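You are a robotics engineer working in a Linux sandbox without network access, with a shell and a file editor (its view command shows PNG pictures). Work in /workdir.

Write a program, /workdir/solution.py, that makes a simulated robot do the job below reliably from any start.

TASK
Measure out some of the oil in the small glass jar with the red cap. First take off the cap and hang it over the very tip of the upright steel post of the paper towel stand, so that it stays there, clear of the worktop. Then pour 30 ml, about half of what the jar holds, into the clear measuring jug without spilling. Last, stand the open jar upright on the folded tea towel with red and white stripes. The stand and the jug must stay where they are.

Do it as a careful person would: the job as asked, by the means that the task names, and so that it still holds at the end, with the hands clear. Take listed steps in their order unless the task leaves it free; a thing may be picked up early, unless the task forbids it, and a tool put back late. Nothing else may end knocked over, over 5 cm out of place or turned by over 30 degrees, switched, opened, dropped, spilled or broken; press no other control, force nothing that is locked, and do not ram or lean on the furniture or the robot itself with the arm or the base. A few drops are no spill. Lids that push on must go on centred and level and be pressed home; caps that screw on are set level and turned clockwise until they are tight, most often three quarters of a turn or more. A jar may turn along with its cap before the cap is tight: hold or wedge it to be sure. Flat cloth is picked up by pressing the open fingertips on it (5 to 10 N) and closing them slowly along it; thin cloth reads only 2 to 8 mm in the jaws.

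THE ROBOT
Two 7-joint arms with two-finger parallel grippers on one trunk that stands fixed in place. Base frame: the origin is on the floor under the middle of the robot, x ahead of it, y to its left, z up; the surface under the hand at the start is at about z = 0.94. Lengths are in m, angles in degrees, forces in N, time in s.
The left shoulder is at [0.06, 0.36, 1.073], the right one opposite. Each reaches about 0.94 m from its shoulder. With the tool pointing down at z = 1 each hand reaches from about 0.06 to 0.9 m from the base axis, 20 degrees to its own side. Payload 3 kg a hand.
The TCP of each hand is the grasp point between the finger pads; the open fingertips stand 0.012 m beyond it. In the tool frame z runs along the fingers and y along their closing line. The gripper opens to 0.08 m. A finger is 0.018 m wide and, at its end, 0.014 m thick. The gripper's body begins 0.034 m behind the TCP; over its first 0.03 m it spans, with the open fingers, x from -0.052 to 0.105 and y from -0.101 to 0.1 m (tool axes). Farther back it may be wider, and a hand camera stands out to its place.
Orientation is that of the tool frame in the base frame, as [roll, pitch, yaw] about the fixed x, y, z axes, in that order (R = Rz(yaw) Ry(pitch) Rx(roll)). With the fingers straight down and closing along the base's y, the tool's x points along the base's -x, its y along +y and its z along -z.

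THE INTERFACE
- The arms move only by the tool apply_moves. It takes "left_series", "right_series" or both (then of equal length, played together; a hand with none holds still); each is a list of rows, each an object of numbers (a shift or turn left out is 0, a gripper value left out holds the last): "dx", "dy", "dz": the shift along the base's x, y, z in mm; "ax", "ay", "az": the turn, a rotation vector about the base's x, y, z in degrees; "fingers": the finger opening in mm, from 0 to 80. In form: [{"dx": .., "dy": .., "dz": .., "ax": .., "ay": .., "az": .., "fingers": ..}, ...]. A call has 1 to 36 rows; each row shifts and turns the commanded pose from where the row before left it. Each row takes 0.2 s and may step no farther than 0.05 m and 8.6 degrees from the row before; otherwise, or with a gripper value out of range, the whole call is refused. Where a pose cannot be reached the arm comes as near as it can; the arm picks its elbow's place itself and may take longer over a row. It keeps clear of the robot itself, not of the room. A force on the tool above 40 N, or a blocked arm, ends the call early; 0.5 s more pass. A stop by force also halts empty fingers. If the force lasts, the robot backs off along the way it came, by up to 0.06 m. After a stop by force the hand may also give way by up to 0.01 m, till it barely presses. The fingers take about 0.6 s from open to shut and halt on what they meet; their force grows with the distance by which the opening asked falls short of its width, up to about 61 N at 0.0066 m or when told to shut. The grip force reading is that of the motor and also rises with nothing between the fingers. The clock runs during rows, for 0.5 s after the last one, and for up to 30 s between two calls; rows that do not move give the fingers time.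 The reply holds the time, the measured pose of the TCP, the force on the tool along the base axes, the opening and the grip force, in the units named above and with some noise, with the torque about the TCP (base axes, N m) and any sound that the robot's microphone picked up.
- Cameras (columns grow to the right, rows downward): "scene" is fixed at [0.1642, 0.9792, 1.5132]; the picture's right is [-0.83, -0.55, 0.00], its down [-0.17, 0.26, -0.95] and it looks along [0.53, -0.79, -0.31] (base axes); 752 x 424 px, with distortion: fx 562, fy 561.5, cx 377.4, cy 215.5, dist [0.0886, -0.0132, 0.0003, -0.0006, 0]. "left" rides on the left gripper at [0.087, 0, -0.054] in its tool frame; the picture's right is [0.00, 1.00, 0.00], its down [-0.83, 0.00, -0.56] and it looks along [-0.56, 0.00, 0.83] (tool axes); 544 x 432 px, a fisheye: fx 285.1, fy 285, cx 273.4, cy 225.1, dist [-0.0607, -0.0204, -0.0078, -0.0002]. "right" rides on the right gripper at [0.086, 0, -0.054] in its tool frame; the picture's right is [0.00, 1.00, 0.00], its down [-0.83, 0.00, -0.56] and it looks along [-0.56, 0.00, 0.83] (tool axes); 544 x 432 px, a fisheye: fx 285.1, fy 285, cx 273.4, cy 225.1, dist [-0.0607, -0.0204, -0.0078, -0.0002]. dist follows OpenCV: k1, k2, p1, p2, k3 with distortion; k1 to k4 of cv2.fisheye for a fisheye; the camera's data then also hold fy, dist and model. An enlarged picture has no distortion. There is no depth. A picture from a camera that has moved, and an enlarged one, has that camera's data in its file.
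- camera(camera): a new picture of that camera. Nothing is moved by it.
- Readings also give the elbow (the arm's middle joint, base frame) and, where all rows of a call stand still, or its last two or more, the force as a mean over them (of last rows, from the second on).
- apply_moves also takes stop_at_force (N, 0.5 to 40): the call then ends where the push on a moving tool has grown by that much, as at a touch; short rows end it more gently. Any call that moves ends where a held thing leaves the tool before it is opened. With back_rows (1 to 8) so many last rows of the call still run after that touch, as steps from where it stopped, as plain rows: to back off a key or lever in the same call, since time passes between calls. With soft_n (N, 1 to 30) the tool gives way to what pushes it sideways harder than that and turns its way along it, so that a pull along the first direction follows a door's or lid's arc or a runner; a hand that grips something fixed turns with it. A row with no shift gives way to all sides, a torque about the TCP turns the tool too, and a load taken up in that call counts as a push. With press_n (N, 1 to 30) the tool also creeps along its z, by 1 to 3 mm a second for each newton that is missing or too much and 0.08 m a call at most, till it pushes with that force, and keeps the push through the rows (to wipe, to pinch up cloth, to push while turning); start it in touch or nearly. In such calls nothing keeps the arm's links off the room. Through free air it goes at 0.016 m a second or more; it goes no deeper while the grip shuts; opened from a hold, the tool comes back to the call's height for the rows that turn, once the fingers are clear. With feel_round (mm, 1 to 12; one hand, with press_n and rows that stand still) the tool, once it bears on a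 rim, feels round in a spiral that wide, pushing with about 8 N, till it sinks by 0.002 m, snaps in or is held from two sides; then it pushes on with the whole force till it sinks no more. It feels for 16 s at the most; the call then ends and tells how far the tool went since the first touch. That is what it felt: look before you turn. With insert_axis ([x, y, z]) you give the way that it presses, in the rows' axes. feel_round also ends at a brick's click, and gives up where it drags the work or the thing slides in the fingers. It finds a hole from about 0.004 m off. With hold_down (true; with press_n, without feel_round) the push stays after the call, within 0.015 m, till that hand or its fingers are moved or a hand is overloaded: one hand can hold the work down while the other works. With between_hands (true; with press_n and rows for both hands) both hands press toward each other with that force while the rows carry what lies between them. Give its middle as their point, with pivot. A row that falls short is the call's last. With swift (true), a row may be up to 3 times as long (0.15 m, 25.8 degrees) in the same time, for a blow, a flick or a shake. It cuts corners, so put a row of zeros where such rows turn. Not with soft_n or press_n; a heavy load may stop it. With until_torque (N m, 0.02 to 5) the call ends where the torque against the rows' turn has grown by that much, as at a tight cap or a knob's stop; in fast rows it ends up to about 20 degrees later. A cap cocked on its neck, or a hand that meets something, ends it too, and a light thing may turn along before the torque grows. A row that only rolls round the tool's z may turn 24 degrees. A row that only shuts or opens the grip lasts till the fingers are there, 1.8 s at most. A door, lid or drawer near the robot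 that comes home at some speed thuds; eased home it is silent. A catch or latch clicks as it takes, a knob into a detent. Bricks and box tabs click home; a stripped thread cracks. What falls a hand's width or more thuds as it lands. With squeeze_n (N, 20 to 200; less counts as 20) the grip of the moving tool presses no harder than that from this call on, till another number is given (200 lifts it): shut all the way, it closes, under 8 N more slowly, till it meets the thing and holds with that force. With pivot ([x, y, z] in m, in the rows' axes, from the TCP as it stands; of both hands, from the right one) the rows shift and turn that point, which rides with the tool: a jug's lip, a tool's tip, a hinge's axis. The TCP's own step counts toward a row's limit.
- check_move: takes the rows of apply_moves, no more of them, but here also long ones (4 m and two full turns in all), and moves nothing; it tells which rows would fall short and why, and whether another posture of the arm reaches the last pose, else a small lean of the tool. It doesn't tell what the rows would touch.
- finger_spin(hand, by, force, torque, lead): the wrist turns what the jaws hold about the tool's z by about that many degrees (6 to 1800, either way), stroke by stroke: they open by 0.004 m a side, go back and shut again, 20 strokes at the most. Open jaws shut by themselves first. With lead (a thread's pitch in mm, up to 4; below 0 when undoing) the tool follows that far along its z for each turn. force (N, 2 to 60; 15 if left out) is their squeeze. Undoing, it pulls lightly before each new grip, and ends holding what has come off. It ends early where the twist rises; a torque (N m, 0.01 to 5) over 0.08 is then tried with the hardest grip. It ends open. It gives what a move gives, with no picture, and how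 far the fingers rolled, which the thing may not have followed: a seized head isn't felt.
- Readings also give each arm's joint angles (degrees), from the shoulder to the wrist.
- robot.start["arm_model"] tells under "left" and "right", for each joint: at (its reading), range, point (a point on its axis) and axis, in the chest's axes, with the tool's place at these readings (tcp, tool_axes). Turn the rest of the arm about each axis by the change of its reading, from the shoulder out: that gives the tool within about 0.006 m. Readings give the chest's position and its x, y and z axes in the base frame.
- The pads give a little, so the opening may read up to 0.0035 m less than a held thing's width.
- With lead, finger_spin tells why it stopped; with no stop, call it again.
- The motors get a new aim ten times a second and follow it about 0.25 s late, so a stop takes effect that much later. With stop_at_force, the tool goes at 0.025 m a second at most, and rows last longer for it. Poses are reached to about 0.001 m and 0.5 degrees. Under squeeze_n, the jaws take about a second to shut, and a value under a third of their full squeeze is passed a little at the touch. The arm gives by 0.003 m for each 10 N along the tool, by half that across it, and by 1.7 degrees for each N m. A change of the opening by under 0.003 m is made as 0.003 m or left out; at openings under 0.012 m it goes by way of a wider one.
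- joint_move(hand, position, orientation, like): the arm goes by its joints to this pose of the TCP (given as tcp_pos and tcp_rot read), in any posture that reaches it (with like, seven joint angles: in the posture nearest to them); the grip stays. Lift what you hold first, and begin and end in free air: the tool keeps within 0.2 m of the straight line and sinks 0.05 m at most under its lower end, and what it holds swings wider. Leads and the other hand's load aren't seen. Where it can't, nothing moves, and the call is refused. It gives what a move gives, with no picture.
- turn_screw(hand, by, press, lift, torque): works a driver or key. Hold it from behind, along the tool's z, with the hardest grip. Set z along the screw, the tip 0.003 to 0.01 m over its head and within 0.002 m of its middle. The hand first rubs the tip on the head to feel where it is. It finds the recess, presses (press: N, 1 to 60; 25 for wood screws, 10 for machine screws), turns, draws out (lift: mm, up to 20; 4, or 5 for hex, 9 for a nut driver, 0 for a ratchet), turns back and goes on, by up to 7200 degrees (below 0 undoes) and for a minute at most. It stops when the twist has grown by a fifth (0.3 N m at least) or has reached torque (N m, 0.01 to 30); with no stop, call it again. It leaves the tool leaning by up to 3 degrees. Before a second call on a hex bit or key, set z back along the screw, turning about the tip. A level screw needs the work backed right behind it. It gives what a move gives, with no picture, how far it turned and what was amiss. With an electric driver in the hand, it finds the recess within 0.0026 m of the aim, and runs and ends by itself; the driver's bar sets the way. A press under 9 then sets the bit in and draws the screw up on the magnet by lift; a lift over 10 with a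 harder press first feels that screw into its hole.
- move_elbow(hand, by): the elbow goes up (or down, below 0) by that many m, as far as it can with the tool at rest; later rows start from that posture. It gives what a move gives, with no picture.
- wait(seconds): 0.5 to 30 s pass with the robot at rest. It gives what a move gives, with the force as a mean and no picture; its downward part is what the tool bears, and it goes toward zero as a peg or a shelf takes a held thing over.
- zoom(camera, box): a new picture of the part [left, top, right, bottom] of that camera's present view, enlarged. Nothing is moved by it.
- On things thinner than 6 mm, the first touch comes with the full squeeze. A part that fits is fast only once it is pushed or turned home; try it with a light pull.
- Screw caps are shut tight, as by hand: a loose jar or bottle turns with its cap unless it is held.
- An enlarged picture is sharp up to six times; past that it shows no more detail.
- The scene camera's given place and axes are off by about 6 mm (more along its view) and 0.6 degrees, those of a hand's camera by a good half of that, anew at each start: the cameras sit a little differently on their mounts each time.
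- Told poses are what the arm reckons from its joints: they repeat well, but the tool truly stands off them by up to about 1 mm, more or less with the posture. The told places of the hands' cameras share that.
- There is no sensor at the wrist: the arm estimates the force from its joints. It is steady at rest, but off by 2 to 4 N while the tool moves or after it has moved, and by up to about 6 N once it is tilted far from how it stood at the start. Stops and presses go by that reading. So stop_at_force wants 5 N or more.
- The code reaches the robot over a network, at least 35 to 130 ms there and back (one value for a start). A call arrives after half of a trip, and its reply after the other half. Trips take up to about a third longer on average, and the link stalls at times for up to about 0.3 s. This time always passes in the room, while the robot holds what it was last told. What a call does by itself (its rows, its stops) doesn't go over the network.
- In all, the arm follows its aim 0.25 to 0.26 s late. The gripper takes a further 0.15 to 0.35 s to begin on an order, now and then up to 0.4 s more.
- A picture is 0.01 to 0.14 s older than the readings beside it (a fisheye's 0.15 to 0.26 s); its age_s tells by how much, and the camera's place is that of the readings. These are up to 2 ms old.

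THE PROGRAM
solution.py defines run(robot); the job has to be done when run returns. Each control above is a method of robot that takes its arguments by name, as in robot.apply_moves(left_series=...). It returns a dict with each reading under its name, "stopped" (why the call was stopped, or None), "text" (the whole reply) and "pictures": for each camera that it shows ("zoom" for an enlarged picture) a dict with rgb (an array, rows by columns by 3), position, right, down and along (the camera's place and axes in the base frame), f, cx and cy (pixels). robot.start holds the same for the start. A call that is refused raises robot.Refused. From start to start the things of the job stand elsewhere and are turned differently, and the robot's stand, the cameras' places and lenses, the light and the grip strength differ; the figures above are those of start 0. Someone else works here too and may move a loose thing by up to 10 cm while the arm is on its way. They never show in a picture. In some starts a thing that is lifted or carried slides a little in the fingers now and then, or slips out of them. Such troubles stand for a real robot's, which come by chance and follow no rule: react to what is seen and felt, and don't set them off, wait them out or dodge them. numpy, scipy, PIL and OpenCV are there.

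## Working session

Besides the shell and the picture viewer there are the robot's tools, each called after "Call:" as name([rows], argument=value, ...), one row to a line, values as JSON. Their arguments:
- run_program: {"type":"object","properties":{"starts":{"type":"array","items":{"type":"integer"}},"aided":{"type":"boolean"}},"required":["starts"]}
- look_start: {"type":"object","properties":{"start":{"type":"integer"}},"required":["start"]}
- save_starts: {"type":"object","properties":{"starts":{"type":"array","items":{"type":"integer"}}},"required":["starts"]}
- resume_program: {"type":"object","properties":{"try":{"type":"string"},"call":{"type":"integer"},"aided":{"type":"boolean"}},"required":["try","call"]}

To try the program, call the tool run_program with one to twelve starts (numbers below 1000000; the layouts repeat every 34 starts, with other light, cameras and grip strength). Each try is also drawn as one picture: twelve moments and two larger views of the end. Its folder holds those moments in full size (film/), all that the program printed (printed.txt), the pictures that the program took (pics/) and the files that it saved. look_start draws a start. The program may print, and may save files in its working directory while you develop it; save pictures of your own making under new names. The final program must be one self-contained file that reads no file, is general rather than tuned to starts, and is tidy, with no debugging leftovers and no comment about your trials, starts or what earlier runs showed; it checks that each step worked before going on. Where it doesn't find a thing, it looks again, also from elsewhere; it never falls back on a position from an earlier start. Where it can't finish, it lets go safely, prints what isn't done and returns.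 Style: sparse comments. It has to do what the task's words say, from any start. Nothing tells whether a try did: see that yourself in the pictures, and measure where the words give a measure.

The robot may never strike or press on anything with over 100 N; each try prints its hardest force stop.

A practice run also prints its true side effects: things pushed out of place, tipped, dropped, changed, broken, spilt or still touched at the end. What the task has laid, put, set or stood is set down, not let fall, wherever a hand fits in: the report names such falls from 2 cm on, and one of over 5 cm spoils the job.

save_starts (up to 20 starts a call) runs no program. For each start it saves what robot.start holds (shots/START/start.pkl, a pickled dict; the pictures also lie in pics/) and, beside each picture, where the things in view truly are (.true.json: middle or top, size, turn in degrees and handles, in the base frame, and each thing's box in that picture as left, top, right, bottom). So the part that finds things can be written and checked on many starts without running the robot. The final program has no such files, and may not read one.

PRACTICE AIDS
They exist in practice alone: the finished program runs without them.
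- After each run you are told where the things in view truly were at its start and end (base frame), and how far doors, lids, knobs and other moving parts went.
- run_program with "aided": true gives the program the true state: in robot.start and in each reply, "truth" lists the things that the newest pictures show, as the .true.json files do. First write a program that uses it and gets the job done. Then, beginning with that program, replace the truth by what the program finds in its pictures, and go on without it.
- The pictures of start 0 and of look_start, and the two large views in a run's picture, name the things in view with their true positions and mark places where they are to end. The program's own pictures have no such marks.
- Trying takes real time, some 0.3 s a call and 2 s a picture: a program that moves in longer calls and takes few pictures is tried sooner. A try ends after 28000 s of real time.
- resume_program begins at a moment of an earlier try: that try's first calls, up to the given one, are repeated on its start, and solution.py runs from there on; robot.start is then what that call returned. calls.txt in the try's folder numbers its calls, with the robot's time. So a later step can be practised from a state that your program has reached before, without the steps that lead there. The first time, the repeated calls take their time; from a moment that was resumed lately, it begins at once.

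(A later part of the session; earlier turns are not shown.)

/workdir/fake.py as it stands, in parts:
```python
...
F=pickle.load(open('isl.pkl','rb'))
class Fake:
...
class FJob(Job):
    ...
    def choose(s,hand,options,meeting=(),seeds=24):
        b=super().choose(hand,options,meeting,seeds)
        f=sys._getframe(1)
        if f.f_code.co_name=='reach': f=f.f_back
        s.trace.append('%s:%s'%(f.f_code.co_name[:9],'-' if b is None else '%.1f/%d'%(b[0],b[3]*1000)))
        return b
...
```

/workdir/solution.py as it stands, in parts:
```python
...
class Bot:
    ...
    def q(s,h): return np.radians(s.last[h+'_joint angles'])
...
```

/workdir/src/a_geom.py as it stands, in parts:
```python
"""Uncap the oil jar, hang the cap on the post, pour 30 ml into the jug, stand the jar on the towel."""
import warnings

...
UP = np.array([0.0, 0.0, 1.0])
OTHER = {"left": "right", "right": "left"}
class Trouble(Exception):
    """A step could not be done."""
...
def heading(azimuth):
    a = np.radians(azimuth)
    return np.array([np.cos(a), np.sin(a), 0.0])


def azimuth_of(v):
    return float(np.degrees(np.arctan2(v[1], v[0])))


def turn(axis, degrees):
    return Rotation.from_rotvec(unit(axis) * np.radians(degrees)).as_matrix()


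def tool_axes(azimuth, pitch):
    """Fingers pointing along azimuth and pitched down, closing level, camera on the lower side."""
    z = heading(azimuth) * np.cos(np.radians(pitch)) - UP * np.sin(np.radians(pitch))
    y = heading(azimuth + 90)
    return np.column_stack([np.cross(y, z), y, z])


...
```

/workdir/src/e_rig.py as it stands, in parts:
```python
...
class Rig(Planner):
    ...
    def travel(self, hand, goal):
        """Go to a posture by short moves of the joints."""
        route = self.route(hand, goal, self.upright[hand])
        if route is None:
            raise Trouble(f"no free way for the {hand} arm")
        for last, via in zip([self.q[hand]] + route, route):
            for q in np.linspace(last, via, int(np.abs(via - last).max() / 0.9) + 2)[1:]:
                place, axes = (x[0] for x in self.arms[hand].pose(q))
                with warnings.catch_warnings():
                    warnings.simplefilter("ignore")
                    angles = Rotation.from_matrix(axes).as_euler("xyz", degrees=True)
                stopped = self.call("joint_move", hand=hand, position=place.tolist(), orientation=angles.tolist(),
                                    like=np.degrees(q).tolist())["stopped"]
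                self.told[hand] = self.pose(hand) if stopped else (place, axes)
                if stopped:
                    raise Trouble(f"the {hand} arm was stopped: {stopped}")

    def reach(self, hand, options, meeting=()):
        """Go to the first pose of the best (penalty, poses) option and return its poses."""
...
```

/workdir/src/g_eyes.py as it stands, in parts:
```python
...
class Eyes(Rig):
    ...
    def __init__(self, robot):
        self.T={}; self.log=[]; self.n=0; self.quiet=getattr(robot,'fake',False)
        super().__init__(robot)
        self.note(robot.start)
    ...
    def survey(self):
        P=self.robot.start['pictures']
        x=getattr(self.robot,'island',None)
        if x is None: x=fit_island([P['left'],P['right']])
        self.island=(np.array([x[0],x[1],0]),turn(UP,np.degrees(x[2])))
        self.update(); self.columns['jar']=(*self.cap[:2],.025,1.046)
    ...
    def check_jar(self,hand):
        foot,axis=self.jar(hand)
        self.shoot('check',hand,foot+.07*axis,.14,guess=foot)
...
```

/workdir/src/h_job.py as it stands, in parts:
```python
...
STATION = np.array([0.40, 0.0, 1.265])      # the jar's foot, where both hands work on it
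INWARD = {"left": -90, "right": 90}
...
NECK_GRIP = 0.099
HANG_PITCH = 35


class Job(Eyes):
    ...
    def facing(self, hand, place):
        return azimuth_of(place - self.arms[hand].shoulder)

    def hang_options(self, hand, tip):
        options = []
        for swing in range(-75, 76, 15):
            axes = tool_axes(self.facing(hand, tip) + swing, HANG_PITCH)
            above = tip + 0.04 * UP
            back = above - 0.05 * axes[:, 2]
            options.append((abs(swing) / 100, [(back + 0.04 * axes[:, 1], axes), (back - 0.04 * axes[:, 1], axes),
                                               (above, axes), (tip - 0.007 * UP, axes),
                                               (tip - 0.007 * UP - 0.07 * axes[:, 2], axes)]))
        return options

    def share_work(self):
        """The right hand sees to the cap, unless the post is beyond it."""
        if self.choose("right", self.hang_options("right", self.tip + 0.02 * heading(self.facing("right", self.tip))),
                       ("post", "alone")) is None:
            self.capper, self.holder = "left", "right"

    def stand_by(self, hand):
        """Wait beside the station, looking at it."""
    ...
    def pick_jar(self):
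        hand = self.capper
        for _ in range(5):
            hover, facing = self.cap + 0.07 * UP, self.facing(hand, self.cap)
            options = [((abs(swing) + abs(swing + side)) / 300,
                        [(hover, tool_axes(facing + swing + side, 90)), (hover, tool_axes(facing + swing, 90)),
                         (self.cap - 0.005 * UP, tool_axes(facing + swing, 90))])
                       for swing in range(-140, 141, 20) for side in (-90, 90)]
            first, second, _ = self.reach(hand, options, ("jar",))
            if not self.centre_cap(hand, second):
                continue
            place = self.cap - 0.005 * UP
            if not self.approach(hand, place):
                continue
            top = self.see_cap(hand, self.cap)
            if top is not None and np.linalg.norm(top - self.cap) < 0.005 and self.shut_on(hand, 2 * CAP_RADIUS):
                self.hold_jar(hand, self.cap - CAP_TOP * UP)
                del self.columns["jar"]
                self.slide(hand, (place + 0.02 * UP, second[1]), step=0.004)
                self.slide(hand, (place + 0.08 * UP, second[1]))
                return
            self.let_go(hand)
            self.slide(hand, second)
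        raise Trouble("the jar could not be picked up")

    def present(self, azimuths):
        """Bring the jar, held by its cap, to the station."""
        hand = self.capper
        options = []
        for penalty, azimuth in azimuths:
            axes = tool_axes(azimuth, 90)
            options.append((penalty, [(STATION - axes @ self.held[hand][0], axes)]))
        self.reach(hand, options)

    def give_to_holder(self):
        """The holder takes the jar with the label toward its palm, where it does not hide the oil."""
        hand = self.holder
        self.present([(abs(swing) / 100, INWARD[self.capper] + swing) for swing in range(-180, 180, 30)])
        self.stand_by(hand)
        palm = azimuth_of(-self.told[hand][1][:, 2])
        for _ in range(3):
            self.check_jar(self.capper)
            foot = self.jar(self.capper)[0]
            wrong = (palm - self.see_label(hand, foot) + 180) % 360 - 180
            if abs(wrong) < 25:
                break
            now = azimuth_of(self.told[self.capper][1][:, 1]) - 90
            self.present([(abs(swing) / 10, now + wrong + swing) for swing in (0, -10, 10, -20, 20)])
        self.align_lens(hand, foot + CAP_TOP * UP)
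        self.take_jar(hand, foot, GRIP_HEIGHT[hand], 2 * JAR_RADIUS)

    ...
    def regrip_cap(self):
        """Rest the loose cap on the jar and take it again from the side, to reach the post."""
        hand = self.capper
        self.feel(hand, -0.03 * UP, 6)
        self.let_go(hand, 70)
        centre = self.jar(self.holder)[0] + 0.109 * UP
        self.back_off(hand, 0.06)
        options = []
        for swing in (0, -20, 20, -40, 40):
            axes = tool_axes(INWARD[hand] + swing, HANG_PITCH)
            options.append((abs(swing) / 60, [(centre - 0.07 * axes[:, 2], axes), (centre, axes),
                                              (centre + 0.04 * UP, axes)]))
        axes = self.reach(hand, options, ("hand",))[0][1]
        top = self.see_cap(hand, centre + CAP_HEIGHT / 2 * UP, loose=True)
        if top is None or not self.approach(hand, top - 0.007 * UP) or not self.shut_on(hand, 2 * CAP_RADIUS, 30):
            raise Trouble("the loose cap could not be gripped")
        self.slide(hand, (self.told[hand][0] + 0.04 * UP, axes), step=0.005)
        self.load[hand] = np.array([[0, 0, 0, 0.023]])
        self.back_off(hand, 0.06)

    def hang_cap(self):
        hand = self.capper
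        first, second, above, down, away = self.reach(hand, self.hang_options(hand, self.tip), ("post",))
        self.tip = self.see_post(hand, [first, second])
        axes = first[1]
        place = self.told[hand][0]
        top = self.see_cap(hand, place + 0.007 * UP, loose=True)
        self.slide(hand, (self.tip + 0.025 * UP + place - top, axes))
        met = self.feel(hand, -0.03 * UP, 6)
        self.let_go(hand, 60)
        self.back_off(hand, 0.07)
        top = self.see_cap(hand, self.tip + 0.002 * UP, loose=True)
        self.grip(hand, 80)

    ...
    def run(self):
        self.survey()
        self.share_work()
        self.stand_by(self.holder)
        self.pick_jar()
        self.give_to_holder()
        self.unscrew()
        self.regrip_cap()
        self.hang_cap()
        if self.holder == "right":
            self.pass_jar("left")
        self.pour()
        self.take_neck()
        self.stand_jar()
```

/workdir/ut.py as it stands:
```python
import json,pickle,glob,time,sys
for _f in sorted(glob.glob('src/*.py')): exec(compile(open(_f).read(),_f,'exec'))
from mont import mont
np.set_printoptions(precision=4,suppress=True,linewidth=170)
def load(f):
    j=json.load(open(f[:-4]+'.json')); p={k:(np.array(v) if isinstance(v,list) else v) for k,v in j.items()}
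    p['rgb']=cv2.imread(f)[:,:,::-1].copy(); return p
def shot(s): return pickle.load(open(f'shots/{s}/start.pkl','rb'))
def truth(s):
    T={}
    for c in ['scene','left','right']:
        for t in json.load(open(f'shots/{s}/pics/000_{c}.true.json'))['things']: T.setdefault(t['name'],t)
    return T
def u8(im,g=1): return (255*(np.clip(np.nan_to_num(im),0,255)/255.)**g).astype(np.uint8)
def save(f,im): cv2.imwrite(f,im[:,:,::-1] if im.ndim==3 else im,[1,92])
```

```bash
cd /workdir; python3 - <<'E'
s=open('/workdir/src/h_job.py').read()
s=s.replace('''        if self.choose("right", self.hang_options("right", self.tip + 0.02 * heading(self.facing("right", self.tip))),
                       ("post", "alone")) is None:
            self.capper, self.holder = "left", "right"
''','''        if self.choose("right", self.hang_options("right", self.tip), ("post", "alone"), seeds=60) is None:
            self.capper, self.holder = "left", "right"

    def park(self, hand):
        """Draw a hand back to its own side."""
        place = self.arms[hand].shoulder + [0.27, 0, 0.3] - 0.03 * heading(INWARD[hand])
        self.reach(hand, [(abs(swing) / 60, [(place, tool_axes(INWARD[hand] / 3 + swing, 60))])
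                          for swing in (0, -30, 30)])
''')
s=s.replace('''        self.stand_by(self.holder)
        self.pick_jar()''','''        self.park(self.holder)
        self.pick_jar()''')
open('/workdir/src/h_job.py','w').write(s)
E
cat > ff.sh <<'E'
export OMP_NUM_THREADS=1
timeout 550 python3 fake.py $(seq 0 16) > /tmp/f1.txt 2>&1 &
timeout 550 python3 fake.py $(seq 17 33) > /tmp/f2.txt 2>&1; wait
cat /tmp/f1.txt /tmp/f2.txt > /tmp/f.txt
E
sh ff.sh; grep -v "right ok" /tmp/f.txt; grep "right ok" /tmp/f.txt | awk '{printf "%s:",$1; for(i=8;i<=NF;i++) if($i~/share|pick|hang/) printf " %s",$i; print ""}' | paste - -
```

```text
6 left ok 141 186s cpu 7 share_wor:- park:0.3/105 pick_jar:1.0/24 present:0.2/190 stand_by:0.9/24 present:0.6/58 unscrew:1.1/23 regrip_ca:0.3/64 hang_cap:1.5/14 stand_by:0.5/60 watch_jar:0.2/51 pour:0.5/62 pour:0.3/132 stand_by:0.2/61 take_neck:0.5/37 take_neck:0.5/41 take_neck:0.6/32 take_neck:0.2/53 stand_jar:0.5/37
19 left FAIL the left hand cannot reach its work 2 4s cpu 1 share_wor:- park:0.3/113 pick_jar:- pick_jar:-
32 left FAIL the left hand cannot reach its work 1 2s cpu 2 share_wor:- park:0.2/114 pick_jar:- pick_jar:-
0: share_wor:1.5/14 pick_jar:0.9/24 hang_cap:1.5/14	1: share_wor:1.5/14 pick_jar:0.9/24 hang_cap:1.6/14
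2: share_wor:1.5/14 pick_jar:1.0/23 hang_cap:1.5/14	3: share_wor:1.5/14 pick_jar:0.9/24 hang_cap:1.5/14
4: share_wor:1.6/14 pick_jar:1.0/24 hang_cap:1.5/14	5: share_wor:1.5/14 pick_jar:1.0/23 hang_cap:1.7/14
7: share_wor:1.5/14 pick_jar:1.0/24 hang_cap:1.5/14	8: share_wor:1.5/14 pick_jar:0.9/24 hang_cap:1.4/14
9: share_wor:1.5/14 pick_jar:0.9/23 hang_cap:1.5/14	10: share_wor:1.5/14 pick_jar:1.0/23 hang_cap:1.6/14
11: share_wor:1.5/14 pick_jar:0.9/23 hang_cap:1.5/14	12: share_wor:1.5/14 pick_jar:0.9/24 hang_cap:1.5/14
13: share_wor:1.5/14 pick_jar:1.0/24 hang_cap:1.6/14	14: share_wor:1.5/14 pick_jar:0.9/24 hang_cap:1.5/14
15: share_wor:1.5/14 pick_jar:0.9/23 hang_cap:1.6/14	16: share_wor:1.5/14 pick_jar:1.0/23 hang_cap:1.5/14
17: share_wor:1.5/14 pick_jar:1.0/24 hang_cap:1.5/14	18: share_wor:1.5/14 pick_jar:0.9/24 hang_cap:1.5/14
20: share_wor:1.5/14 pick_jar:1.0/24 hang_cap:1.6/14	21: share_wor:1.5/14 pick_jar:0.9/23 hang_cap:1.5/14
22: share_wor:1.5/14 pick_jar:0.9/24 hang_cap:1.6/14	23: share_wor:1.5/14 pick_jar:0.9/24 hang_cap:1.5/14
24: share_wor:1.5/14 pick_jar:1.0/23 hang_cap:1.5/14	25: share_wor:1.5/14 pick_jar:1.0/24 hang_cap:1.5/14
26: share_wor:1.5/14 pick_jar:0.9/24 hang_cap:1.6/14	27: share_wor:1.5/14 pick_jar:1.0/24 hang_cap:1.5/14
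28: share_wor:1.5/14 pick_jar:1.0/24 hang_cap:1.5/14	29: share_wor:1.5/14 pick_jar:1.0/24 hang_cap:1.5/14
30: share_wor:1.5/14 pick_jar:0.9/23 hang_cap:1.6/14	31: share_wor:1.5/14 pick_jar:0.9/23 hang_cap:1.5/14
33: share_wor:1.5/14 pick_jar:0.9/24 hang_cap:1.5/14	
```

```bash
cd /workdir; python3 - <<'E'
exec(open('fake.py').read().split("if __name__")[0])
for n in (6,19,32):
    T=truth(n); d=shot(n); print(n,F[n],{k:T[k]['centre'] for k in T})
    r=Fake(n); j=FJob(r); j.trace=[]; j.survey()
    for h in OTHER:
        print(h,'cap',np.linalg.norm((j.cap-j.arms[h].shoulder)[:2]),'tip',np.linalg.norm((j.tip-j.arms[h].shoulder)[:2]))
        hover,facing=j.cap+.07*UP,j.facing(h,j.cap)
        print([ (sw,None if (b:=j.choose(h,[(0,[(hover,tool_axes(facing+sw,90)),(j.cap-.005*UP,tool_axes(facing+sw,90))])],('jar','alone'))) is None else round(b[3],3)) for sw in range(-180,180,30)])
        print(j.choose(h,j.hang_options(h,j.tip),('post','alone'),60))
    print(j.q)
E
```

```text
6 [0.2533 0.3141 0.7855] {'spice jar': [0.543, 0.214, 0.991], 'lid': [0.543, 0.214, 1.037], 'paper towel stand': [0.621, 0.501, 1.097], 'measuring jug': [0.306, 0.588, 1.012], 'folded tea towel': [0.532, 0.88, 0.948]}
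left cap 0.5045606573326938 tip 0.5784178428506507
[(-180, np.float64(0.02)), (-150, np.float64(0.024)), (-120, np.float64(0.013)), (-90, np.float64(0.022)), (-60, np.float64(0.024)), (-30, np.float64(0.024)), (0, np.float64(0.024)), (30, np.float64(0.024)), (60, np.float64(0.013)), (90, np.float64(0.022)), (120, np.float64(0.022)), (150, np.float64(0.011))]
(np.float64(1.5689502511551348), 5, array([-0.0621, -0.4952, -0.2365,  2.3167, -0.127 ,  0.3501,  0.0135]), np.float64(0.014372665094048085))
right cap 0.7500567323396277 tip 1.0275350999980486
[(-180, np.float64(0.013)), (-150, np.float64(0.024)), (-120, np.float64(0.024)), (-90, np.float64(0.024)), (-60, np.float64(0.024)), (-30, np.float64(0.02)), (0, np.float64(0.013)), (30, np.float64(0.024)), (60, np.float64(0.017)), (90, np.float64(0.011)), (120, np.float64(0.024)), (150, np.float64(0.02))]
None
{'left': array([ 0.0995, -0.761 ,  0.1134,  1.5237,  0.1134,  2.3736,  0.2635]), 'right': array([ 0.8552, -0.1152,  0.0977,  1.4085,  0.0105,  1.8483,  0.9529])}
19 [0.2551 0.2387 0.7928] {'spice jar': [0.532, 0.021, 0.991], 'lid': [0.532, 0.021, 1.037], 'paper towel stand': [0.598, 0.406, 1.097], 'measuring jug': [0.388, 0.489, 1.012], 'folded tea towel': [0.486, 0.791, 0.948]}
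left cap 0.5811893919610027 tip 0.5400336779572178
[(-180, None), (-150, None), (-120, None), (-90, None), (-60, None), (-30, None), (0, None), (30, None), (60, None), (90, None), (120, None), (150, None)]
(np.float64(1.5101401213501986), 5, array([ 0.0623, -0.6181, -0.2065,  2.4108, -0.1365,  0.3806,  0.0168]), np.float64(0.014372484225409297))
right cap 0.6065211400503696 tip 0.9360043532633809
[(-180, None), (-150, None), (-120, None), (-90, None), (-60, None), (-30, None), (0, None), (30, None), (60, None), (90, np.float64(0.008)), (120, None), (150, None)]
None
{'left': array([ 0.0733, -0.5899, -0.178 ,  1.6528, -0.1117,  2.07  , -0.1292]), 'right': array([ 0.761 , -0.2025,  0.1292,  1.501 ,  0.0279,  1.8413,  0.8954])}
32 [ 0.4979 -0.2852  0.7811] {'spice jar': [0.718, -0.264, 0.991], 'lid': [0.718, -0.264, 1.037], 'paper towel stand': [0.892, -0.011, 1.097], 'measuring jug': [0.623, -0.056, 1.012], 'folded tea towel': [0.737, 0.258, 0.948]}
left cap 0.9069627102191137 tip 0.9111312428668001
[(-180, None), (-150, None), (-120, None), (-90, None), (-60, None), (-30, None), (0, None), (30, None), (60, None), (90, None), (120, None), (150, None)]
None
right cap 0.6649921389971463 tip 0.9022545189291101
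[(-180, np.float64(0.024)), (-150, np.float64(0.024)), (-120, np.float64(0.024)), (-90, np.float64(0.024)), (-60, np.float64(0.024)), (-30, np.float64(0.024)), (0, np.float64(0.024)), (30, np.float64(0.024)), (60, np.float64(0.024)), (90, np.float64(0.024)), (120, np.float64(0.024)), (150, np.float64(0.024))]
None
{'left': array([ 0.658 , -0.3159,  0.0785,  1.3718,  0.0297,  2.0857,  0.747 ]), 'right': array([ 0.576 , -0.4451,  0.0489,  1.3683,  0.0262,  2.2183,  0.637 ])}
```

```bash
cd /workdir; python3 - <<'E'
s=open('/workdir/src/h_job.py').read()
s=s.replace("HANG_PITCH = 35\n","")
s=s.replace('''    def hang_options(self, hand, tip):
        options = []
        for swing in range(-75, 76, 15):
            axes = tool_axes(self.facing(hand, tip) + swing, HANG_PITCH)
''','''    def hang_options(self, hand, pitch):
        options, tip = [], self.tip
        for swing in range(-75, 76, 15):
            axes = tool_axes(self.facing(hand, tip) + swing, pitch)
''')
s=s.replace('''        if self.choose("right", self.hang_options("right", self.tip), ("post", "alone"), seeds=60) is None:
            self.capper, self.holder = "left", "right"
''','''        for hand in ("right", "left"):
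            for pitch in (35, 22):
                best = self.choose(hand, self.hang_options(hand, pitch), ("post", "alone"), seeds=60)
                if best is not None:
                    self.capper, self.holder, self.hang_pitch = hand, OTHER[hand], pitch
                    return
        raise Trouble("the post is out of reach")
''')
s=s.replace("tool_axes(INWARD[hand] + swing, HANG_PITCH)","tool_axes(INWARD[hand] + swing, self.hang_pitch)")
s=s.replace("self.hang_options(hand, self.tip)","self.hang_options(hand, self.hang_pitch)")
s=s.replace('''            hover, facing = self.cap + 0.07 * UP, self.facing(hand, self.cap)
            options = [((abs(swing) + abs(swing + side)) / 300,
                        [(hover, tool_axes(facing + swing + side, 90)), (hover, tool_axes(facing + swing, 90)),
                         (self.cap - 0.005 * UP, tool_axes(facing + swing, 90))])
                       for swing in range(-140, 141, 20) for side in (-90, 90)]
''','''            place, facing, options = self.cap - 0.005 * UP, self.facing(hand, self.cap), []
            for pitch, swing, side in itertools.product((90, 70, 55), range(-140, 141, 20), (-90, 90)):
                first, axes = tool_axes(facing + swing + side, pitch), tool_axes(facing + swing, pitch)
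                options.append(((90 - pitch) / 20 + (abs(swing) + abs(swing + side)) / 300,
                                [(place - 0.075 * first[:, 2], first), (place - 0.075 * axes[:, 2], axes),
                                 (place, axes)]))
''')
s=s.replace('''        options = []
        for penalty, azimuth in azimuths:
            axes = tool_axes(azimuth, 90)
''','''        options, now = [], self.told[hand][1]
        for penalty, swing in swings:
            axes = turn(UP, swing) @ now
''').replace("def present(self, azimuths)","def present(self, swings)")
s=s.replace('''        self.present([(abs(swing) / 100, INWARD[self.capper] + swing) for swing in range(-180, 180, 30)])
''','''        inward = INWARD[self.capper] + 90 - azimuth_of(self.told[self.capper][1][:, 1])
        self.present([(abs(swing) / 100, inward + swing) for swing in range(-180, 180, 30)])
''')
s=s.replace('''            now = azimuth_of(self.told[self.capper][1][:, 1]) - 90
            self.present([(abs(swing) / 10, now + wrong + swing) for swing in (0, -10, 10, -20, 20)])
''','''            self.present([(abs(swing) / 10, wrong + swing) for swing in (0, -10, 10, -20, 20)])
''')
open('/workdir/src/h_job.py','w').write(s)
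s=open('/workdir/src/a_geom.py').read()
s=s.replace("import warnings","import itertools\nimport warnings")
open('/workdir/src/a_geom.py','w').write(s)
E
OMP_NUM_THREADS=1 python3 fake.py 6 19 32 53 2>&1 | head -3
```

```text
6 left ok 137 177s cpu 7 share_wor:- share_wor:- share_wor:1.6/14 park:0.3/111 pick_jar:1.0/24 present:0.2/185 stand_by:0.8/24 present:0.5/52 unscrew:1.1/23 regrip_ca:0.4/64 hang_cap:1.5/14 stand_by:0.3/60 watch_jar:0.1/50 pour:0.4/62 pour:0.2/132 stand_by:0.2/61 take_neck:0.5/37 take_neck:0.5/41 take_neck:0.7/32 take_neck:0.2/53 stand_jar:0.4/37
19 left FAIL the left hand was stopped: the pose was not reached 37 47s cpu 3 share_wor:- share_wor:- share_wor:1.5/14 park:0.3/111 pick_jar:2.3/19 present:0.4/188 stand_by:0.3/41 present:0.3/67
32 right ok 125 158s cpu 5 share_wor:- share_wor:1.6/14 park:0.3/114 pick_jar:1.0/24 present:0.1/182 stand_by:0.3/49 present:0.4/89 unscrew:0.4/44 regrip_ca:0.3/77 hang_cap:1.6/14 watch_jar:0.3/50 pour:0.3/51 pour:0.2/115 stand_by:0.2/61 take_neck:0.3/71 take_neck:0.3/67 take_neck:0.3/63 take_neck:0.3/53 stand_jar:0.2/71
```

```bash
cd /workdir; python3 - <<'E'
s=open('/workdir/src/h_job.py').read()
s=s.replace('''            options.append((penalty, [(STATION - axes @ self.held[hand][0], axes)]))
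        self.reach(hand, options)
''','''            place = STATION - axes @ self.held[hand][0]
            options.append((penalty, [(place, axes), (place - 0.04 * axes[:, 2], axes)]))
        self.reach(hand, options)
''')
s=s.replace('''        self.stand_by(hand)
        palm = azimuth_of(-self.told[hand][1][:, 2])
        for _ in range(3):
            self.check_jar(self.capper)
''','''        for tolerance in (20, 35, 60):
            self.stand_by(hand)
            palm = azimuth_of(-self.told[hand][1][:, 2])
            self.check_jar(self.capper)
''').replace("if abs(wrong) < 25:","if abs(wrong) < tolerance:")
s=s.replace("[(abs(swing) / 10, wrong + swing) for swing in (0, -10, 10, -20, 20)]","[(abs(swing) / 20, wrong + swing) for swing in range(-45, 46, 15)]")
open('/workdir/src/h_job.py','w').write(s)
s=open('/workdir/src/e_rig.py').read()
s=s.replace('''        route = self.route(hand, goal, self.upright[hand])
''','''        if np.abs(goal - self.q[hand]).max() < 0.01:
            return
        route = self.route(hand, goal, self.upright[hand])
''')
open('/workdir/src/e_rig.py','w').write(s)
E
OMP_NUM_THREADS=1 python3 fake.py 6 19 32 2>&1 | head -3
cat > mk.sh <<'E'
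cd /workdir; python3 - <<'P'
import glob
open('solution.py','w').write("\n\n".join(open(f).read().strip("\n")+"\n" for f in sorted(glob.glob('src/*.py'))))
P
python3 -m py_compile solution.py; wc -l solution.py
E
sh mk.sh
```

```text
6 left FAIL no free way for the left arm 78 101s cpu 5 share_wor:- share_wor:- share_wor:1.6/14 park:0.3/111 pick_jar:1.0/24 present:0.2/185 stand_by:0.8/24 present:0.5/54 stand_by:0.3/27 unscrew:1.1/23 regrip_ca:0.3/64 hang_cap:1.5/14 stand_by:0.8/61
19 left ok 136 175s cpu 8 share_wor:- share_wor:- share_wor:1.5/14 park:0.3/111 pick_jar:2.3/19 present:0.4/188 stand_by:0.3/41 present:1.7/71 stand_by:0.8/19 unscrew:0.8/23 regrip_ca:0.3/64 hang_cap:1.5/14 stand_by:0.4/60 watch_jar:0.2/50 pour:0.7/25 pour:0.2/132 stand_by:0.2/61 take_neck:0.4/42 take_neck:0.4/42 take_neck:0.5/37 take_neck:0.2/53 stand_jar:0.4/42
32 right ok 126 161s cpu 6 share_wor:- share_wor:1.6/14 park:0.3/114 pick_jar:1.0/24 present:0.1/182 stand_by:0.3/49 present:0.4/90 stand_by:0.0/54 unscrew:0.4/44 regrip_ca:0.3/77 hang_cap:1.6/14 watch_jar:0.3/50 pour:0.4/62 pour:0.2/132 stand_by:0.2/60 take_neck:0.4/81 take_neck:0.3/67 take_neck:0.4/63 take_neck:0.2/53 stand_jar:0.2/81
890 solution.py
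```

Call:
run_program(starts=[1], aided=true)

```text
start 1: the program crashed; ended at 0 s after 0 calls; force stops 0; side effects: none; picture: runs/008_start1/film.png
truly, at the start (base frame, m): spice jar middle [0.429, -0.02, 0.991], turned -137.0 degrees; lid middle [0.429, -0.02, 1.037], turned -137.0 degrees; paper towel stand middle [0.688, -0.049, 1.097], turned 22.0 degrees; measuring jug middle [0.534, 0.252, 1.012], turned -65.0 degrees; folded tea towel middle [0.87, 0.252, 0.948], turned 4.0 degrees
truly, at the end (base frame, m): spice jar middle [0.429, -0.02, 0.991], turned -137.0 degrees; lid middle [0.429, -0.02, 1.037], turned -137.0 degrees; paper towel stand middle [0.688, -0.049, 1.097], turned 22.0 degrees; measuring jug middle [0.534, 0.252, 1.012], turned -65.0 degrees; folded tea towel middle [0.87, 0.252, 0.948], turned 4.0 degrees
Traceback (most recent call last):
  File "solution.py", line 890, in run
    Job(robot).run()
    ~~~~~~~~~~~~~~^^
  File "solution.py", line 874, in run
    self.survey()
    ~~~~~~~~~~~^^
  File "solution.py", line 535, in survey
    self.island=(np.array([x[0],x[1],0]),turn(UP,np.degrees(x[2])))
                           ~^^^
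TypeError: 'function' object is not subscriptable
```

```bash
cd /workdir; sed -i "s/getattr(robot,'fake',False)/type(robot).__name__=='Fake'/; s/x=getattr(self.robot,'island',None)/x=self.robot.island if self.quiet else None/" src/g_eyes.py; sh mk.sh
```

```text
890 solution.py
```

Call:
run_program(starts=[1], aided=true)

```text
start 1: the program crashed; ended at 246 s after 135 calls; force stops 0; side effects: spice is still touched; picture: runs/009_start1/film.png
truly, at the start (base frame, m): spice jar middle [0.429, -0.02, 0.991], turned -137.0 degrees; lid middle [0.429, -0.02, 1.037], turned -137.0 degrees; paper towel stand middle [0.688, -0.049, 1.097], turned 22.0 degrees; measuring jug middle [0.534, 0.252, 1.012], turned -65.0 degrees; folded tea towel middle [0.87, 0.252, 0.948], turned 4.0 degrees
truly, at the end (base frame, m): spice jar middle [0.4, -0.003, 1.296], turned 82.0 degrees; lid middle [0.688, -0.049, 1.246], turned 0.0 degrees; paper towel stand middle [0.688, -0.049, 1.097], turned 22.0 degrees; measuring jug middle [0.534, 0.252, 1.012], turned -65.0 degrees; folded tea towel middle [0.87, 0.252, 0.948], turned 4.0 degrees
y 200.2 left [0.4002, 0.0495, 1.2909] F [-6.7, 0.6, 2.8] w 0.0446 63.5  
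114 joint 201.8 left [0.5102, 0.2149, 1.3266] F [-4.1, 1.0, 2.9] w 0.0446 64.2  dq 0.8
115 joint 203.1 left [0.5044, 0.2992, 1.164] F [-1.1, -0.9, 0.1] w 0.0446 64.0  dq 0.4
  pic 117 jug left jar [0.51, 0.291, 1.177] 25 114.0 lid [0.688, -0.049, 1.246] 8 {'left': [0.5103, 0.2897, 1.1876]}
118 apply 206.3 left [0.4908, 0.3199, 1.1321] F [-1.8, -0.4, 2.8] w 0.0446 64.0  
119 apply 211.7 left [0.4888, 0.3236, 1.1212] F [-1.7, -0.1, 2.9] w 0.0446 63.6  
121 apply 219.8 left [0.4912, 0.3203, 1.1323] F [-1.8, 0.4, 2.8] w 0.0443 63.1  
122 apply 221.9 left [0.5046, 0.2986, 1.1642] F [-3.1, 0.1, 0.7] w 0.0443 63.5  
123 joint 224.2 left [0.4482, 0.1218, 1.3507] F [-4.6, 1.9, 2.6] w 0.0443 63.3  dq 0.3
124 joint 226.0 left [0.4, 0.0492, 1.2909] F [-4.5, 1.3, 3.1] w 0.0443 63.0  dq 0.9
125 apply 228.2 left [0.4, 0.0004, 1.2916] F [-5.5, 0.8, 3.8] w 0.0443 63.8  
  pic 127 level right jar [0.4, -0.003, 1.297] 0 82.0 lid [0.688, -0.049, 1.246] 8 {'left': [0.4, -0.0, 1.3165]}
128 apply 231.1 right [0.4002, -0.1182, 1.3753] F [1.3, -0.1, 1.9] w 0.08 0.0  
129 joint 232.7 right [0.4001, -0.12, 1.3171] F [2.8, 2.1, -1.0] w 0.08 0.0  dq 0.3
  pic 131 ring right jar [0.4, -0.003, 1.297] 0 82.0 lid [0.688, -0.049, 1.246] 8 {'left': [0.4, -0.0, 1.3165]}
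132 apply 235.6 right [0.3999, -0.0433, 1.2976] F [2.9, 0.1, 0.5] w 0.08 0.0  
133 apply 238.3 right [0.3998, -0.0031, 1.2973] F [4.3, -1.6, 1.3] w 0.08 0.1  
134 apply 244.5 right [0.4007, -0.0053, 1.2977] F [4.6, -5.8, 0.9] w 0.0704 67.6  
135 apply 246.1 right [0.4005, -0.0035, 1.2979] F [3.9, -2.2, 1.1] w 0.08 0.1  
Traceback (most recent call last):
  File "solution.py", line 890, in run
    Job(robot).run()
    ~~~~~~~~~~~~~~^^
  File "solution.py", line 885, in run
    self.take_neck()
    ~~~~~~~~~~~~~~^^
  File "solution.py", line 843, in take_neck
    self.pass_jar("right")
    ~~~~~~~~~~~~~^^^^^^^^^
  File "solution.py", line 775, in pass_jar
    self.take_jar(hand, foot, GRIP_HEIGHT[hand], 2 * JAR_RADIUS)
    ~~~~~~~~~~~~~^^^^^^^^^^^^^^^^^^^^^^^^^^^^^^^^^^^^^^^^^^^^^^^
  File "solution.py", line 712, in take_jar
    raise Trouble(f"the {hand} hand could not take the jar")
<run_path>.Trouble: the right hand could not take the jar
```

```bash
cd /workdir; cut -c1-170 runs/009_start1/printed.txt | head -125; ls -la --time-style=full-iso runs/009_start1 | head; ls -l --time-style=full-iso runs/009_start1/pics | grep png | awk '{print $7,$9}' | cut -c1-8,19- | paste - - - - -
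```

```text
1 joint 3.5 left [0.3133, 0.2814, 1.4631] F [-0.8, 0.9, 1.9] w 0.08 0.0  dq 0.2
2 joint 5.2 left [0.3303, 0.3902, 1.3729] F [-3.1, 0.1, 3.6] w 0.08 0.0  dq 0.4
3 joint 8.2 right [0.4288, -0.0197, 1.1162] F [1.9, 0.7, 0.9] w 0.08 0.1  dq 1.4
  pic 5 hover1 right jar [0.429, -0.02, 0.991] 0 -137.0 lid [0.429, -0.02, 1.037] 0 {}
  pic 6 hover1 right jar [0.429, -0.02, 0.991] 0 -137.0 lid [0.429, -0.02, 1.037] 0 {}
7 apply 14.5 right [0.4293, -0.02, 1.1161] F [1.9, 0.0, 0.3] w 0.08 0.0  
  pic 9 hover2 right jar [0.429, -0.02, 0.991] 0 -137.0 lid [0.429, -0.02, 1.037] 0 {}
  pic 10 hover2 right jar [0.429, -0.02, 0.991] 0 -137.0 lid [0.429, -0.02, 1.037] 0 {}
11 apply 16.9 right [0.4291, -0.02, 1.0811] F [1.3, 1.2, 0.8] w 0.08 0.0  
12 apply 19.6 right [0.4295, -0.0197, 1.0415] F [-0.8, 0.4, 1.9] w 0.08 0.0  
  pic 14 cap right jar [0.429, -0.02, 0.991] 0 -137.0 lid [0.429, -0.02, 1.037] 0 {}
15 apply 22.6 right [0.4294, -0.0198, 1.0417] F [-1.3, 0.1, 1.9] w 0.0375 68.1  
16 apply 24.8 right [0.429, -0.0201, 1.0616] F [0.9, 0.5, 0.4] w 0.0375 67.9  
17 apply 26.4 right [0.4289, -0.02, 1.1217] F [0.2, 1.3, 0.0] w 0.0375 67.9  
18 joint 28.3 right [0.4002, 0.0, 1.3666] F [0.1, 0.7, -1.0] w 0.0375 67.4  dq 1.1
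19 joint 30.9 left [0.3875, 0.2477, 1.3555] F [-2.8, -0.8, 2.7] w 0.08 0.0  dq 63.0
20 joint 33.1 left [0.4005, 0.1199, 1.2913] F [-3.8, 2.1, 4.5] w 0.08 0.1  dq 57.1
  pic 22 check right jar [0.4, 0.0, 1.316] 0 -149.0 lid [0.4, 0.0, 1.362] 0 {'right': [0.4, -0.0, 1.3165]}
  pic 23 label left jar [0.4, 0.0, 1.316] 0 -149.0 lid [0.4, 0.0, 1.362] 0 {'right': [0.4, -0.0, 1.3165]}
24 joint 36.0 right [0.4, 0.0004, 1.3657] F [-0.1, -0.9, 0.0] w 0.0375 68.4  dq 0.4
25 joint 37.7 right [0.4001, 0.0005, 1.3656] F [0.5, 0.7, -0.2] w 0.0375 68.4  dq 0.7
26 joint 39.4 right [0.4, 0.0003, 1.366] F [2.1, -0.4, 1.1] w 0.0375 68.1  dq 1.1
27 joint 40.2 left [0.4003, 0.1199, 1.2911] F [-3.2, 1.5, 5.4] w 0.08 0.0  dq 0.6
  pic 29 check right jar [0.4, 0.0, 1.316] 0 89.0 lid [0.4, 0.0, 1.362] 0 {'right': [0.4, -0.0, 1.3165]}
  pic 30 label left jar [0.4, 0.0, 1.316] 0 89.0 lid [0.4, 0.0, 1.362] 0 {'right': [0.4, -0.0, 1.3165]}
31 apply 43.4 left [0.3995, 0.0401, 1.2908] F [-4.3, 1.6, 5.0] w 0.08 0.1  
32 apply 46.1 left [0.4002, 0.0006, 1.2912] F [-3.9, 0.9, 4.0] w 0.08 0.0  
33 apply 48.1 left [0.4, 0.0006, 1.291] F [-4.4, 0.7, 4.0] w 0.045 67.3  
34 apply 49.8 right [0.4003, 0.0003, 1.366] F [0.8, -0.8, 1.2] w 0.0797 0.1  
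35 apply 51.0 right [0.4005, -0.0, 1.4063] F [1.9, 1.7, 0.2] w 0.0797 0.2  
36 joint 53.0 right [0.4, 0.0004, 1.4063] F [-0.5, 0.2, 0.9] w 0.0797 0.2  dq 0.7
37 joint 54.6 right [0.4, 0.0004, 1.4063] F [-0.3, -0.3, 1.0] w 0.0797 0.0  dq 1.4
38 joint 56.4 right [0.4001, 0.0004, 1.4064] F [1.9, 0.0, 0.4] w 0.0797 0.0  dq 2.0
  pic 40 cap right jar [0.4, 0.0, 1.316] 0 89.0 lid [0.4, 0.0, 1.362] 0 {'left': [0.4, -0.0, 1.3165]}
41 apply 58.2 right [0.4001, 0.0003, 1.4064] F [1.9, 0.1, 0.5] w 0.0797 0.0  
42 apply 61.0 right [0.4001, -0.0, 1.3662] F [2.1, 1.5, 1.2] w 0.0797 0.0  
43 apply 63.1 right [0.4002, -0.0001, 1.3664] F [2.8, 1.4, 1.2] w 0.0372 68.0  
44 apply 69.0 right [0.4005, -0.0, 1.3667] F [2.4, 0.8, 4.7] w 0.0372 68.2  
45 finge 88.0 right [0.4001, 0.0006, 1.3741] F [0.4, 2.2, -0.4] w 0.0375 26.0 it has come off its thread and is still held 0.0], [0.0, 0.0, 1.0]]|fingers rolled: -250.0|s
46 apply 89.3 right [0.4001, 0.0007, 1.3741] F [0.3, 2.4, -0.3] w 0.0375 27.3  
47 apply 91.3 right [0.4002, 0.0007, 1.3855] F [0.9, 0.8, -0.8] w 0.0375 27.4  
48 apply 94.4 right [0.4002, -0.0002, 1.3673] F [1.5, -0.5, 0.3] w 0.0375 27.5 stopped in row 13 (right hand): the force on the tool changed by as much as was asked; the 
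49 apply 96.3 right [0.4007, 0.0006, 1.3674] F [1.0, -0.9, 0.2] w 0.0698 0.2  
50 apply 97.9 right [0.3999, 0.0007, 1.4274] F [0.5, -0.8, 2.4] w 0.0698 0.1  
51 joint 99.6 right [0.3823, 0.0015, 1.4172] F [0.3, -0.9, 0.8] w 0.0698 0.1  dq 0.9
52 joint 101.2 right [0.382, -0.0134, 1.4146] F [1.7, -1.2, 0.0] w 0.0698 0.0  dq 1.8
53 joint 102.8 right [0.3997, -0.0577, 1.4145] F [1.5, -0.8, 0.3] w 0.0698 0.1  dq 2.1
  pic 55 loose right jar [0.4, 0.0, 1.314] 0 89.0 lid [0.4, -0.001, 1.363] 0 {'left': [0.4, -0.0, 1.3165]}
56 apply 105.0 right [0.3999, -0.0334, 1.3877] F [3.3, -0.3, -0.3] w 0.0698 0.1  
57 apply 107.8 right [0.3999, -0.0, 1.3649] F [2.3, 1.2, -1.5] w 0.0698 0.0  
58 apply 110.9 right [0.4001, 0.0001, 1.365] F [2.7, 1.6, -1.3] w 0.0384 27.1  
59 apply 114.1 right [0.3999, -0.0011, 1.4052] F [2.8, -0.5, 0.4] w 0.0384 26.8  
60 apply 115.6 right [0.4, -0.0501, 1.4395] F [1.7, 0.8, 0.9] w 0.0384 27.0  
61 joint 117.4 right [0.5372, -0.0481, 1.3716] F [1.9, 1.3, 0.3] w 0.0384 27.2  dq 0.8
62 joint 118.8 right [0.6306, -0.0456, 1.3226] F [1.7, -0.1, 2.8] w 0.0384 27.0  dq 1.5
63 apply 119.5 right [0.6305, -0.0457, 1.3227] F [1.7, 0.2, 2.1] w 0.0384 27.0  
  pic 65 post right jar [0.4, 0.0, 1.314] 0 89.0 lid [0.63, -0.046, 1.32] 0 {'left': [0.4, -0.0, 1.3165]}
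  pic 66 post right jar [0.4, 0.0, 1.314] 0 89.0 lid [0.63, -0.046, 1.32] 0 {'left': [0.4, -0.0, 1.3165]}
67 apply 122.7 right [0.6839, -0.1059, 1.3228] F [0.9, 0.3, -0.1] w 0.0384 26.7  
  pic 69 post right jar [0.4, -0.001, 1.314] 0 89.0 lid [0.683, -0.106, 1.32] 0 {'left': [0.4, -0.0, 1.3165]}
  pic 70 post right jar [0.4, -0.001, 1.314] 0 89.0 lid [0.683, -0.106, 1.32] 0 {'left': [0.4, -0.0, 1.3165]}
  pic 71 loose right jar [0.4, -0.001, 1.314] 0 89.0 lid [0.683, -0.106, 1.32] 0 {'left': [0.4, -0.0, 1.3165]}
72 apply 125.6 right [0.6888, -0.0481, 1.2728] F [2.8, -1.4, 1.1] w 0.0384 26.5  
73 apply 129.2 right [0.6892, -0.0493, 1.2494] F [1.2, -1.8, 3.5] w 0.0384 26.3 stopped in row 15 (right hand): the force on the tool changed by as much as was asked; the
74 apply 131.0 right [0.6892, -0.0493, 1.2494] F [1.4, -1.6, 2.8] w 0.0605 0.1  
75 apply 132.7 right [0.6457, -0.0866, 1.289] F [1.5, -1.8, 0.8] w 0.0605 0.0  
  pic 77 loose right jar [0.4, -0.001, 1.313] 0 89.0 lid [0.688, -0.049, 1.246] 8 {'left': [0.4, -0.0, 1.3165]}
78 apply 135.6 right [0.6452, -0.0872, 1.2891] F [1.4, -1.8, 1.1] w 0.08 0.1  
79 joint 137.2 right [0.4275, -0.0886, 1.3319] F [2.3, 0.6, 0.2] w 0.08 0.1  dq 0.6
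80 joint 138.2 right [0.4002, -0.0766, 1.3467] F [1.7, 0.8, 0.8] w 0.08 0.0  dq 0.5
  pic 82 level right jar [0.4, 0.0, 1.313] 0 89.0 lid [0.688, -0.049, 1.246] 8 {'left': [0.4, -0.0, 1.3165]}
83 apply 140.7 left [0.3992, 0.0498, 1.288] F [-4.1, 0.5, 4.2] w 0.045 66.8  
84 joint 142.3 left [0.3971, 0.1585, 1.2885] F [-3.5, -1.0, 5.1] w 0.045 67.2  dq 0.6
85 joint 144.3 left [0.5045, 0.2987, 1.1642] F [-3.2, -0.2, 1.3] w 0.045 67.0  dq 0.8
  pic 87 jug left jar [0.511, 0.289, 1.187] 25 121.0 lid [0.688, -0.049, 1.246] 8 {'left': [0.5103, 0.2897, 1.1876]}
88 apply 147.6 left [0.4911, 0.3191, 1.1319] F [-0.4, 1.3, 1.3] w 0.045 68.0  
89 apply 151.7 left [0.4878, 0.3246, 1.125] F [-3.1, 0.1, 2.8] w 0.045 67.3  
91 apply 159.8 left [0.4913, 0.3197, 1.132] F [-3.5, -0.3, 3.2] w 0.045 66.9  
92 apply 162.7 left [0.5047, 0.299, 1.1644] F [-3.5, 0.4, 2.2] w 0.045 67.2  
93 joint 164.1 left [0.4344, 0.2477, 1.2824] F [-2.0, 0.9, 4.0] w 0.045 66.9  dq 0.2
94 joint 165.5 left [0.4, 0.0495, 1.2909] F [-2.9, 0.5, 3.4] w 0.045 67.3  dq 1.9
95 apply 166.9 left [0.4001, -0.0002, 1.291] F [-3.0, 1.5, 5.5] w 0.045 67.5  
  pic 97 level right jar [0.4, -0.001, 1.316] 0 89.0 lid [0.688, -0.049, 1.246] 8 {'left': [0.4, -0.0, 1.3165]}
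98 apply 169.9 left [0.4001, 0.0501, 1.2908] F [-4.0, -1.2, 4.5] w 0.045 66.9  
99 joint 171.3 left [0.4297, 0.1246, 1.3624] F [-5.7, 0.0, 2.9] w 0.045 67.0  dq 0.5
100 joint 172.8 left [0.5041, 0.2992, 1.164] F [-3.8, 0.1, 2.0] w 0.045 67.4  dq 0.4
  pic 102 jug left jar [0.511, 0.289, 1.187] 25 121.0 lid [0.688, -0.049, 1.246] 8 {'left': [0.5103, 0.2897, 1.1876]}
103 apply 176.1 left [0.4913, 0.3202, 1.132] F [-2.0, -0.2, 1.7] w 0.045 67.0  
104 apply 180.8 left [0.4883, 0.3254, 1.1238] F [-3.1, -0.5, 3.3] w 0.045 66.6  
106 apply 188.9 left [0.491, 0.32, 1.1322] F [-3.6, 1.2, 1.3] w 0.045 66.8  
107 apply 191.1 left [0.5047, 0.2991, 1.1649] F [-2.5, 1.4, 1.1] w 0.045 67.0  
108 joint 193.2 left [0.4923, 0.2569, 1.3459] F [-2.3, -0.1, 2.0] w 0.045 66.7  dq 0.5
109 joint 195.1 left [0.3999, 0.0506, 1.2911] F [-4.3, -0.4, 3.5] w 0.045 67.0  dq 0.6
110 apply 196.4 left [0.3998, 0.0007, 1.2915] F [-3.2, 3.1, 3.4] w 0.0446 64.1  
  pic 112 level right jar [0.4, -0.002, 1.312] 0 83.0 lid [0.688, -0.049, 1.246] 8 {'left': [0.4, -0.0, 1.3165]}
113 apply 200.2 left [0.4002, 0.0495, 1.2909] F [-6.7, 0.6, 2.8] w 0.0446 63.5  
114 joint 201.8 left [0.5102, 0.2149, 1.3266] F [-4.1, 1.0, 2.9] w 0.0446 64.2  dq 0.8
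115 joint 203.1 left [0.5044, 0.2992, 1.164] F [-1.1, -0.9, 0.1] w 0.0446 64.0  dq 0.4
  pic 117 jug left jar [0.51, 0.291, 1.177] 25 114.0 lid [0.688, -0.049, 1.246] 8 {'left': [0.5103, 0.2897, 1.1876]}
118 apply 206.3 left [0.4908, 0.3199, 1.1321] F [-1.8, -0.4, 2.8] w 0.0446 64.0  
119 apply 211.7 left [0.4888, 0.3236, 1.1212] F [-1.7, -0.1, 2.9] w 0.0446 63.6  
121 apply 219.8 left [0.4912, 0.3203, 1.1323] F [-1.8, 0.4, 2.8] w 0.0443 63.1  
122 apply 221.9 left [0.5046, 0.2986, 1.1642] F [-3.1, 0.1, 0.7] w 0.0443 63.5  
123 joint 224.2 left [0.4482, 0.1218, 1.3507] F [-4.6, 1.9, 2.6] w 0.0443 63.3  dq 0.3
124 joint 226.0 left [0.4, 0.0492, 1.2909] F [-4.5, 1.3, 3.1] w 0.0443 63.0  dq 0.9
125 apply 228.2 left [0.4, 0.0004, 1.2916] F [-5.5, 0.8, 3.8] w 0.0443 63.8  
  pic 127 level right jar [0.4, -0.003, 1.297] 0 82.0 lid [0.688, -0.049, 1.246] 8 {'left': [0.4, -0.0, 1.3165]}
128 apply 231.1 right [0.4002, -0.1182, 1.3753] F [1.3, -0.1, 1.9] w 0.08 0.0  
129 joint 232.7 right [0.4001, -0.12, 1.3171] F [2.8, 2.1, -1.0] w 0.08 0.0  dq 0.3
  pic 131 ring right jar [0.4, -0.003, 1.297] 0 82.0 lid [0.688, -0.049, 1.246] 8 {'left': [0.4, -0.0, 1.3165]}
132 apply 235.6 right [0.3999, -0.0433, 1.2976] F [2.9, 0.1, 0.5] w 0.08 0.0  
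133 apply 238.3 right [0.3998, -0.0031, 1.2973] F [4.3, -1.6, 1.3] w 0.08 0.1  
134 apply 244.5 right [0.4007, -0.0053, 1.2977] F [4.6, -5.8, 0.9] w 0.0704 67.6  
135 apply 246.1 right [0.4005, -0.0035, 1.2979] F [3.9, -2.2, 1.1] w 0.08 0.1  
Traceback (most recent call last):
  File "solution.py", line 890, in run
    Job(robot).run()
    ~~~~~~~~~~~~~~^^
  File "solution.py", line 885, in run
    self.take_neck()
    ~~~~~~~~~~~~~~^^
total 22132
drwxr-xr-x 4 agent agent     4096 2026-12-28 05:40:08.996320038 +0000 .
drwxr-xr-x 9 agent agent     4096 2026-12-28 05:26:17.980284987 +0000 ..
-rw-r--r-- 1 agent agent     2734 1970-01-01 00:00:00.000000000 +0000 calls.txt
drwxr-xr-x 2 agent agent     4096 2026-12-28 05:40:08.980320037 +0000 film
-rw-r--r-- 1 agent agent  1625012 1970-01-01 00:00:00.000000000 +0000 film.png
-rw-r--r-- 1 agent agent 20956909 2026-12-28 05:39:00.392317144 +0000 log.pkl
drwxr-xr-x 2 agent agent     4096 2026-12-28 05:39:00.371003691 +0000 pics
-rw-r--r-- 1 agent agent    11185 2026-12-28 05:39:27.548318290 +0000 printed.txt
-rw-r--r-- 1 agent agent    42758 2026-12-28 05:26:17.985828251 +0000 solution.py
00:00:00 000_left.png	00:00:00 000_right.png	00:00:00 000_scene.png	00:00:00 006_right.png	00:00:00 007_zoom.png
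00:00:00 011_right.png	00:00:00 012_zoom.png	00:00:00 017_zoom.png	00:00:00 027_zoom.png	00:00:00 028_zoom.png
00:00:00 036_zoom.png	00:00:00 037_zoom.png	00:00:00 049_zoom.png	00:00:00 069_zoom.png	00:00:00 082_right.png
00:00:00 083_zoom.png	00:00:00 087_right.png	00:00:00 088_zoom.png	00:00:00 089_zoom.png	00:00:00 096_zoom.png
00:00:00 102_zoom.png	00:00:00 107_left.png	00:00:00 120_zoom.png	00:00:00 125_left.png	00:00:00 138_zoom.png
00:00:00 143_left.png	00:00:00 155_zoom.png	00:00:00 159_zoom.png		
```

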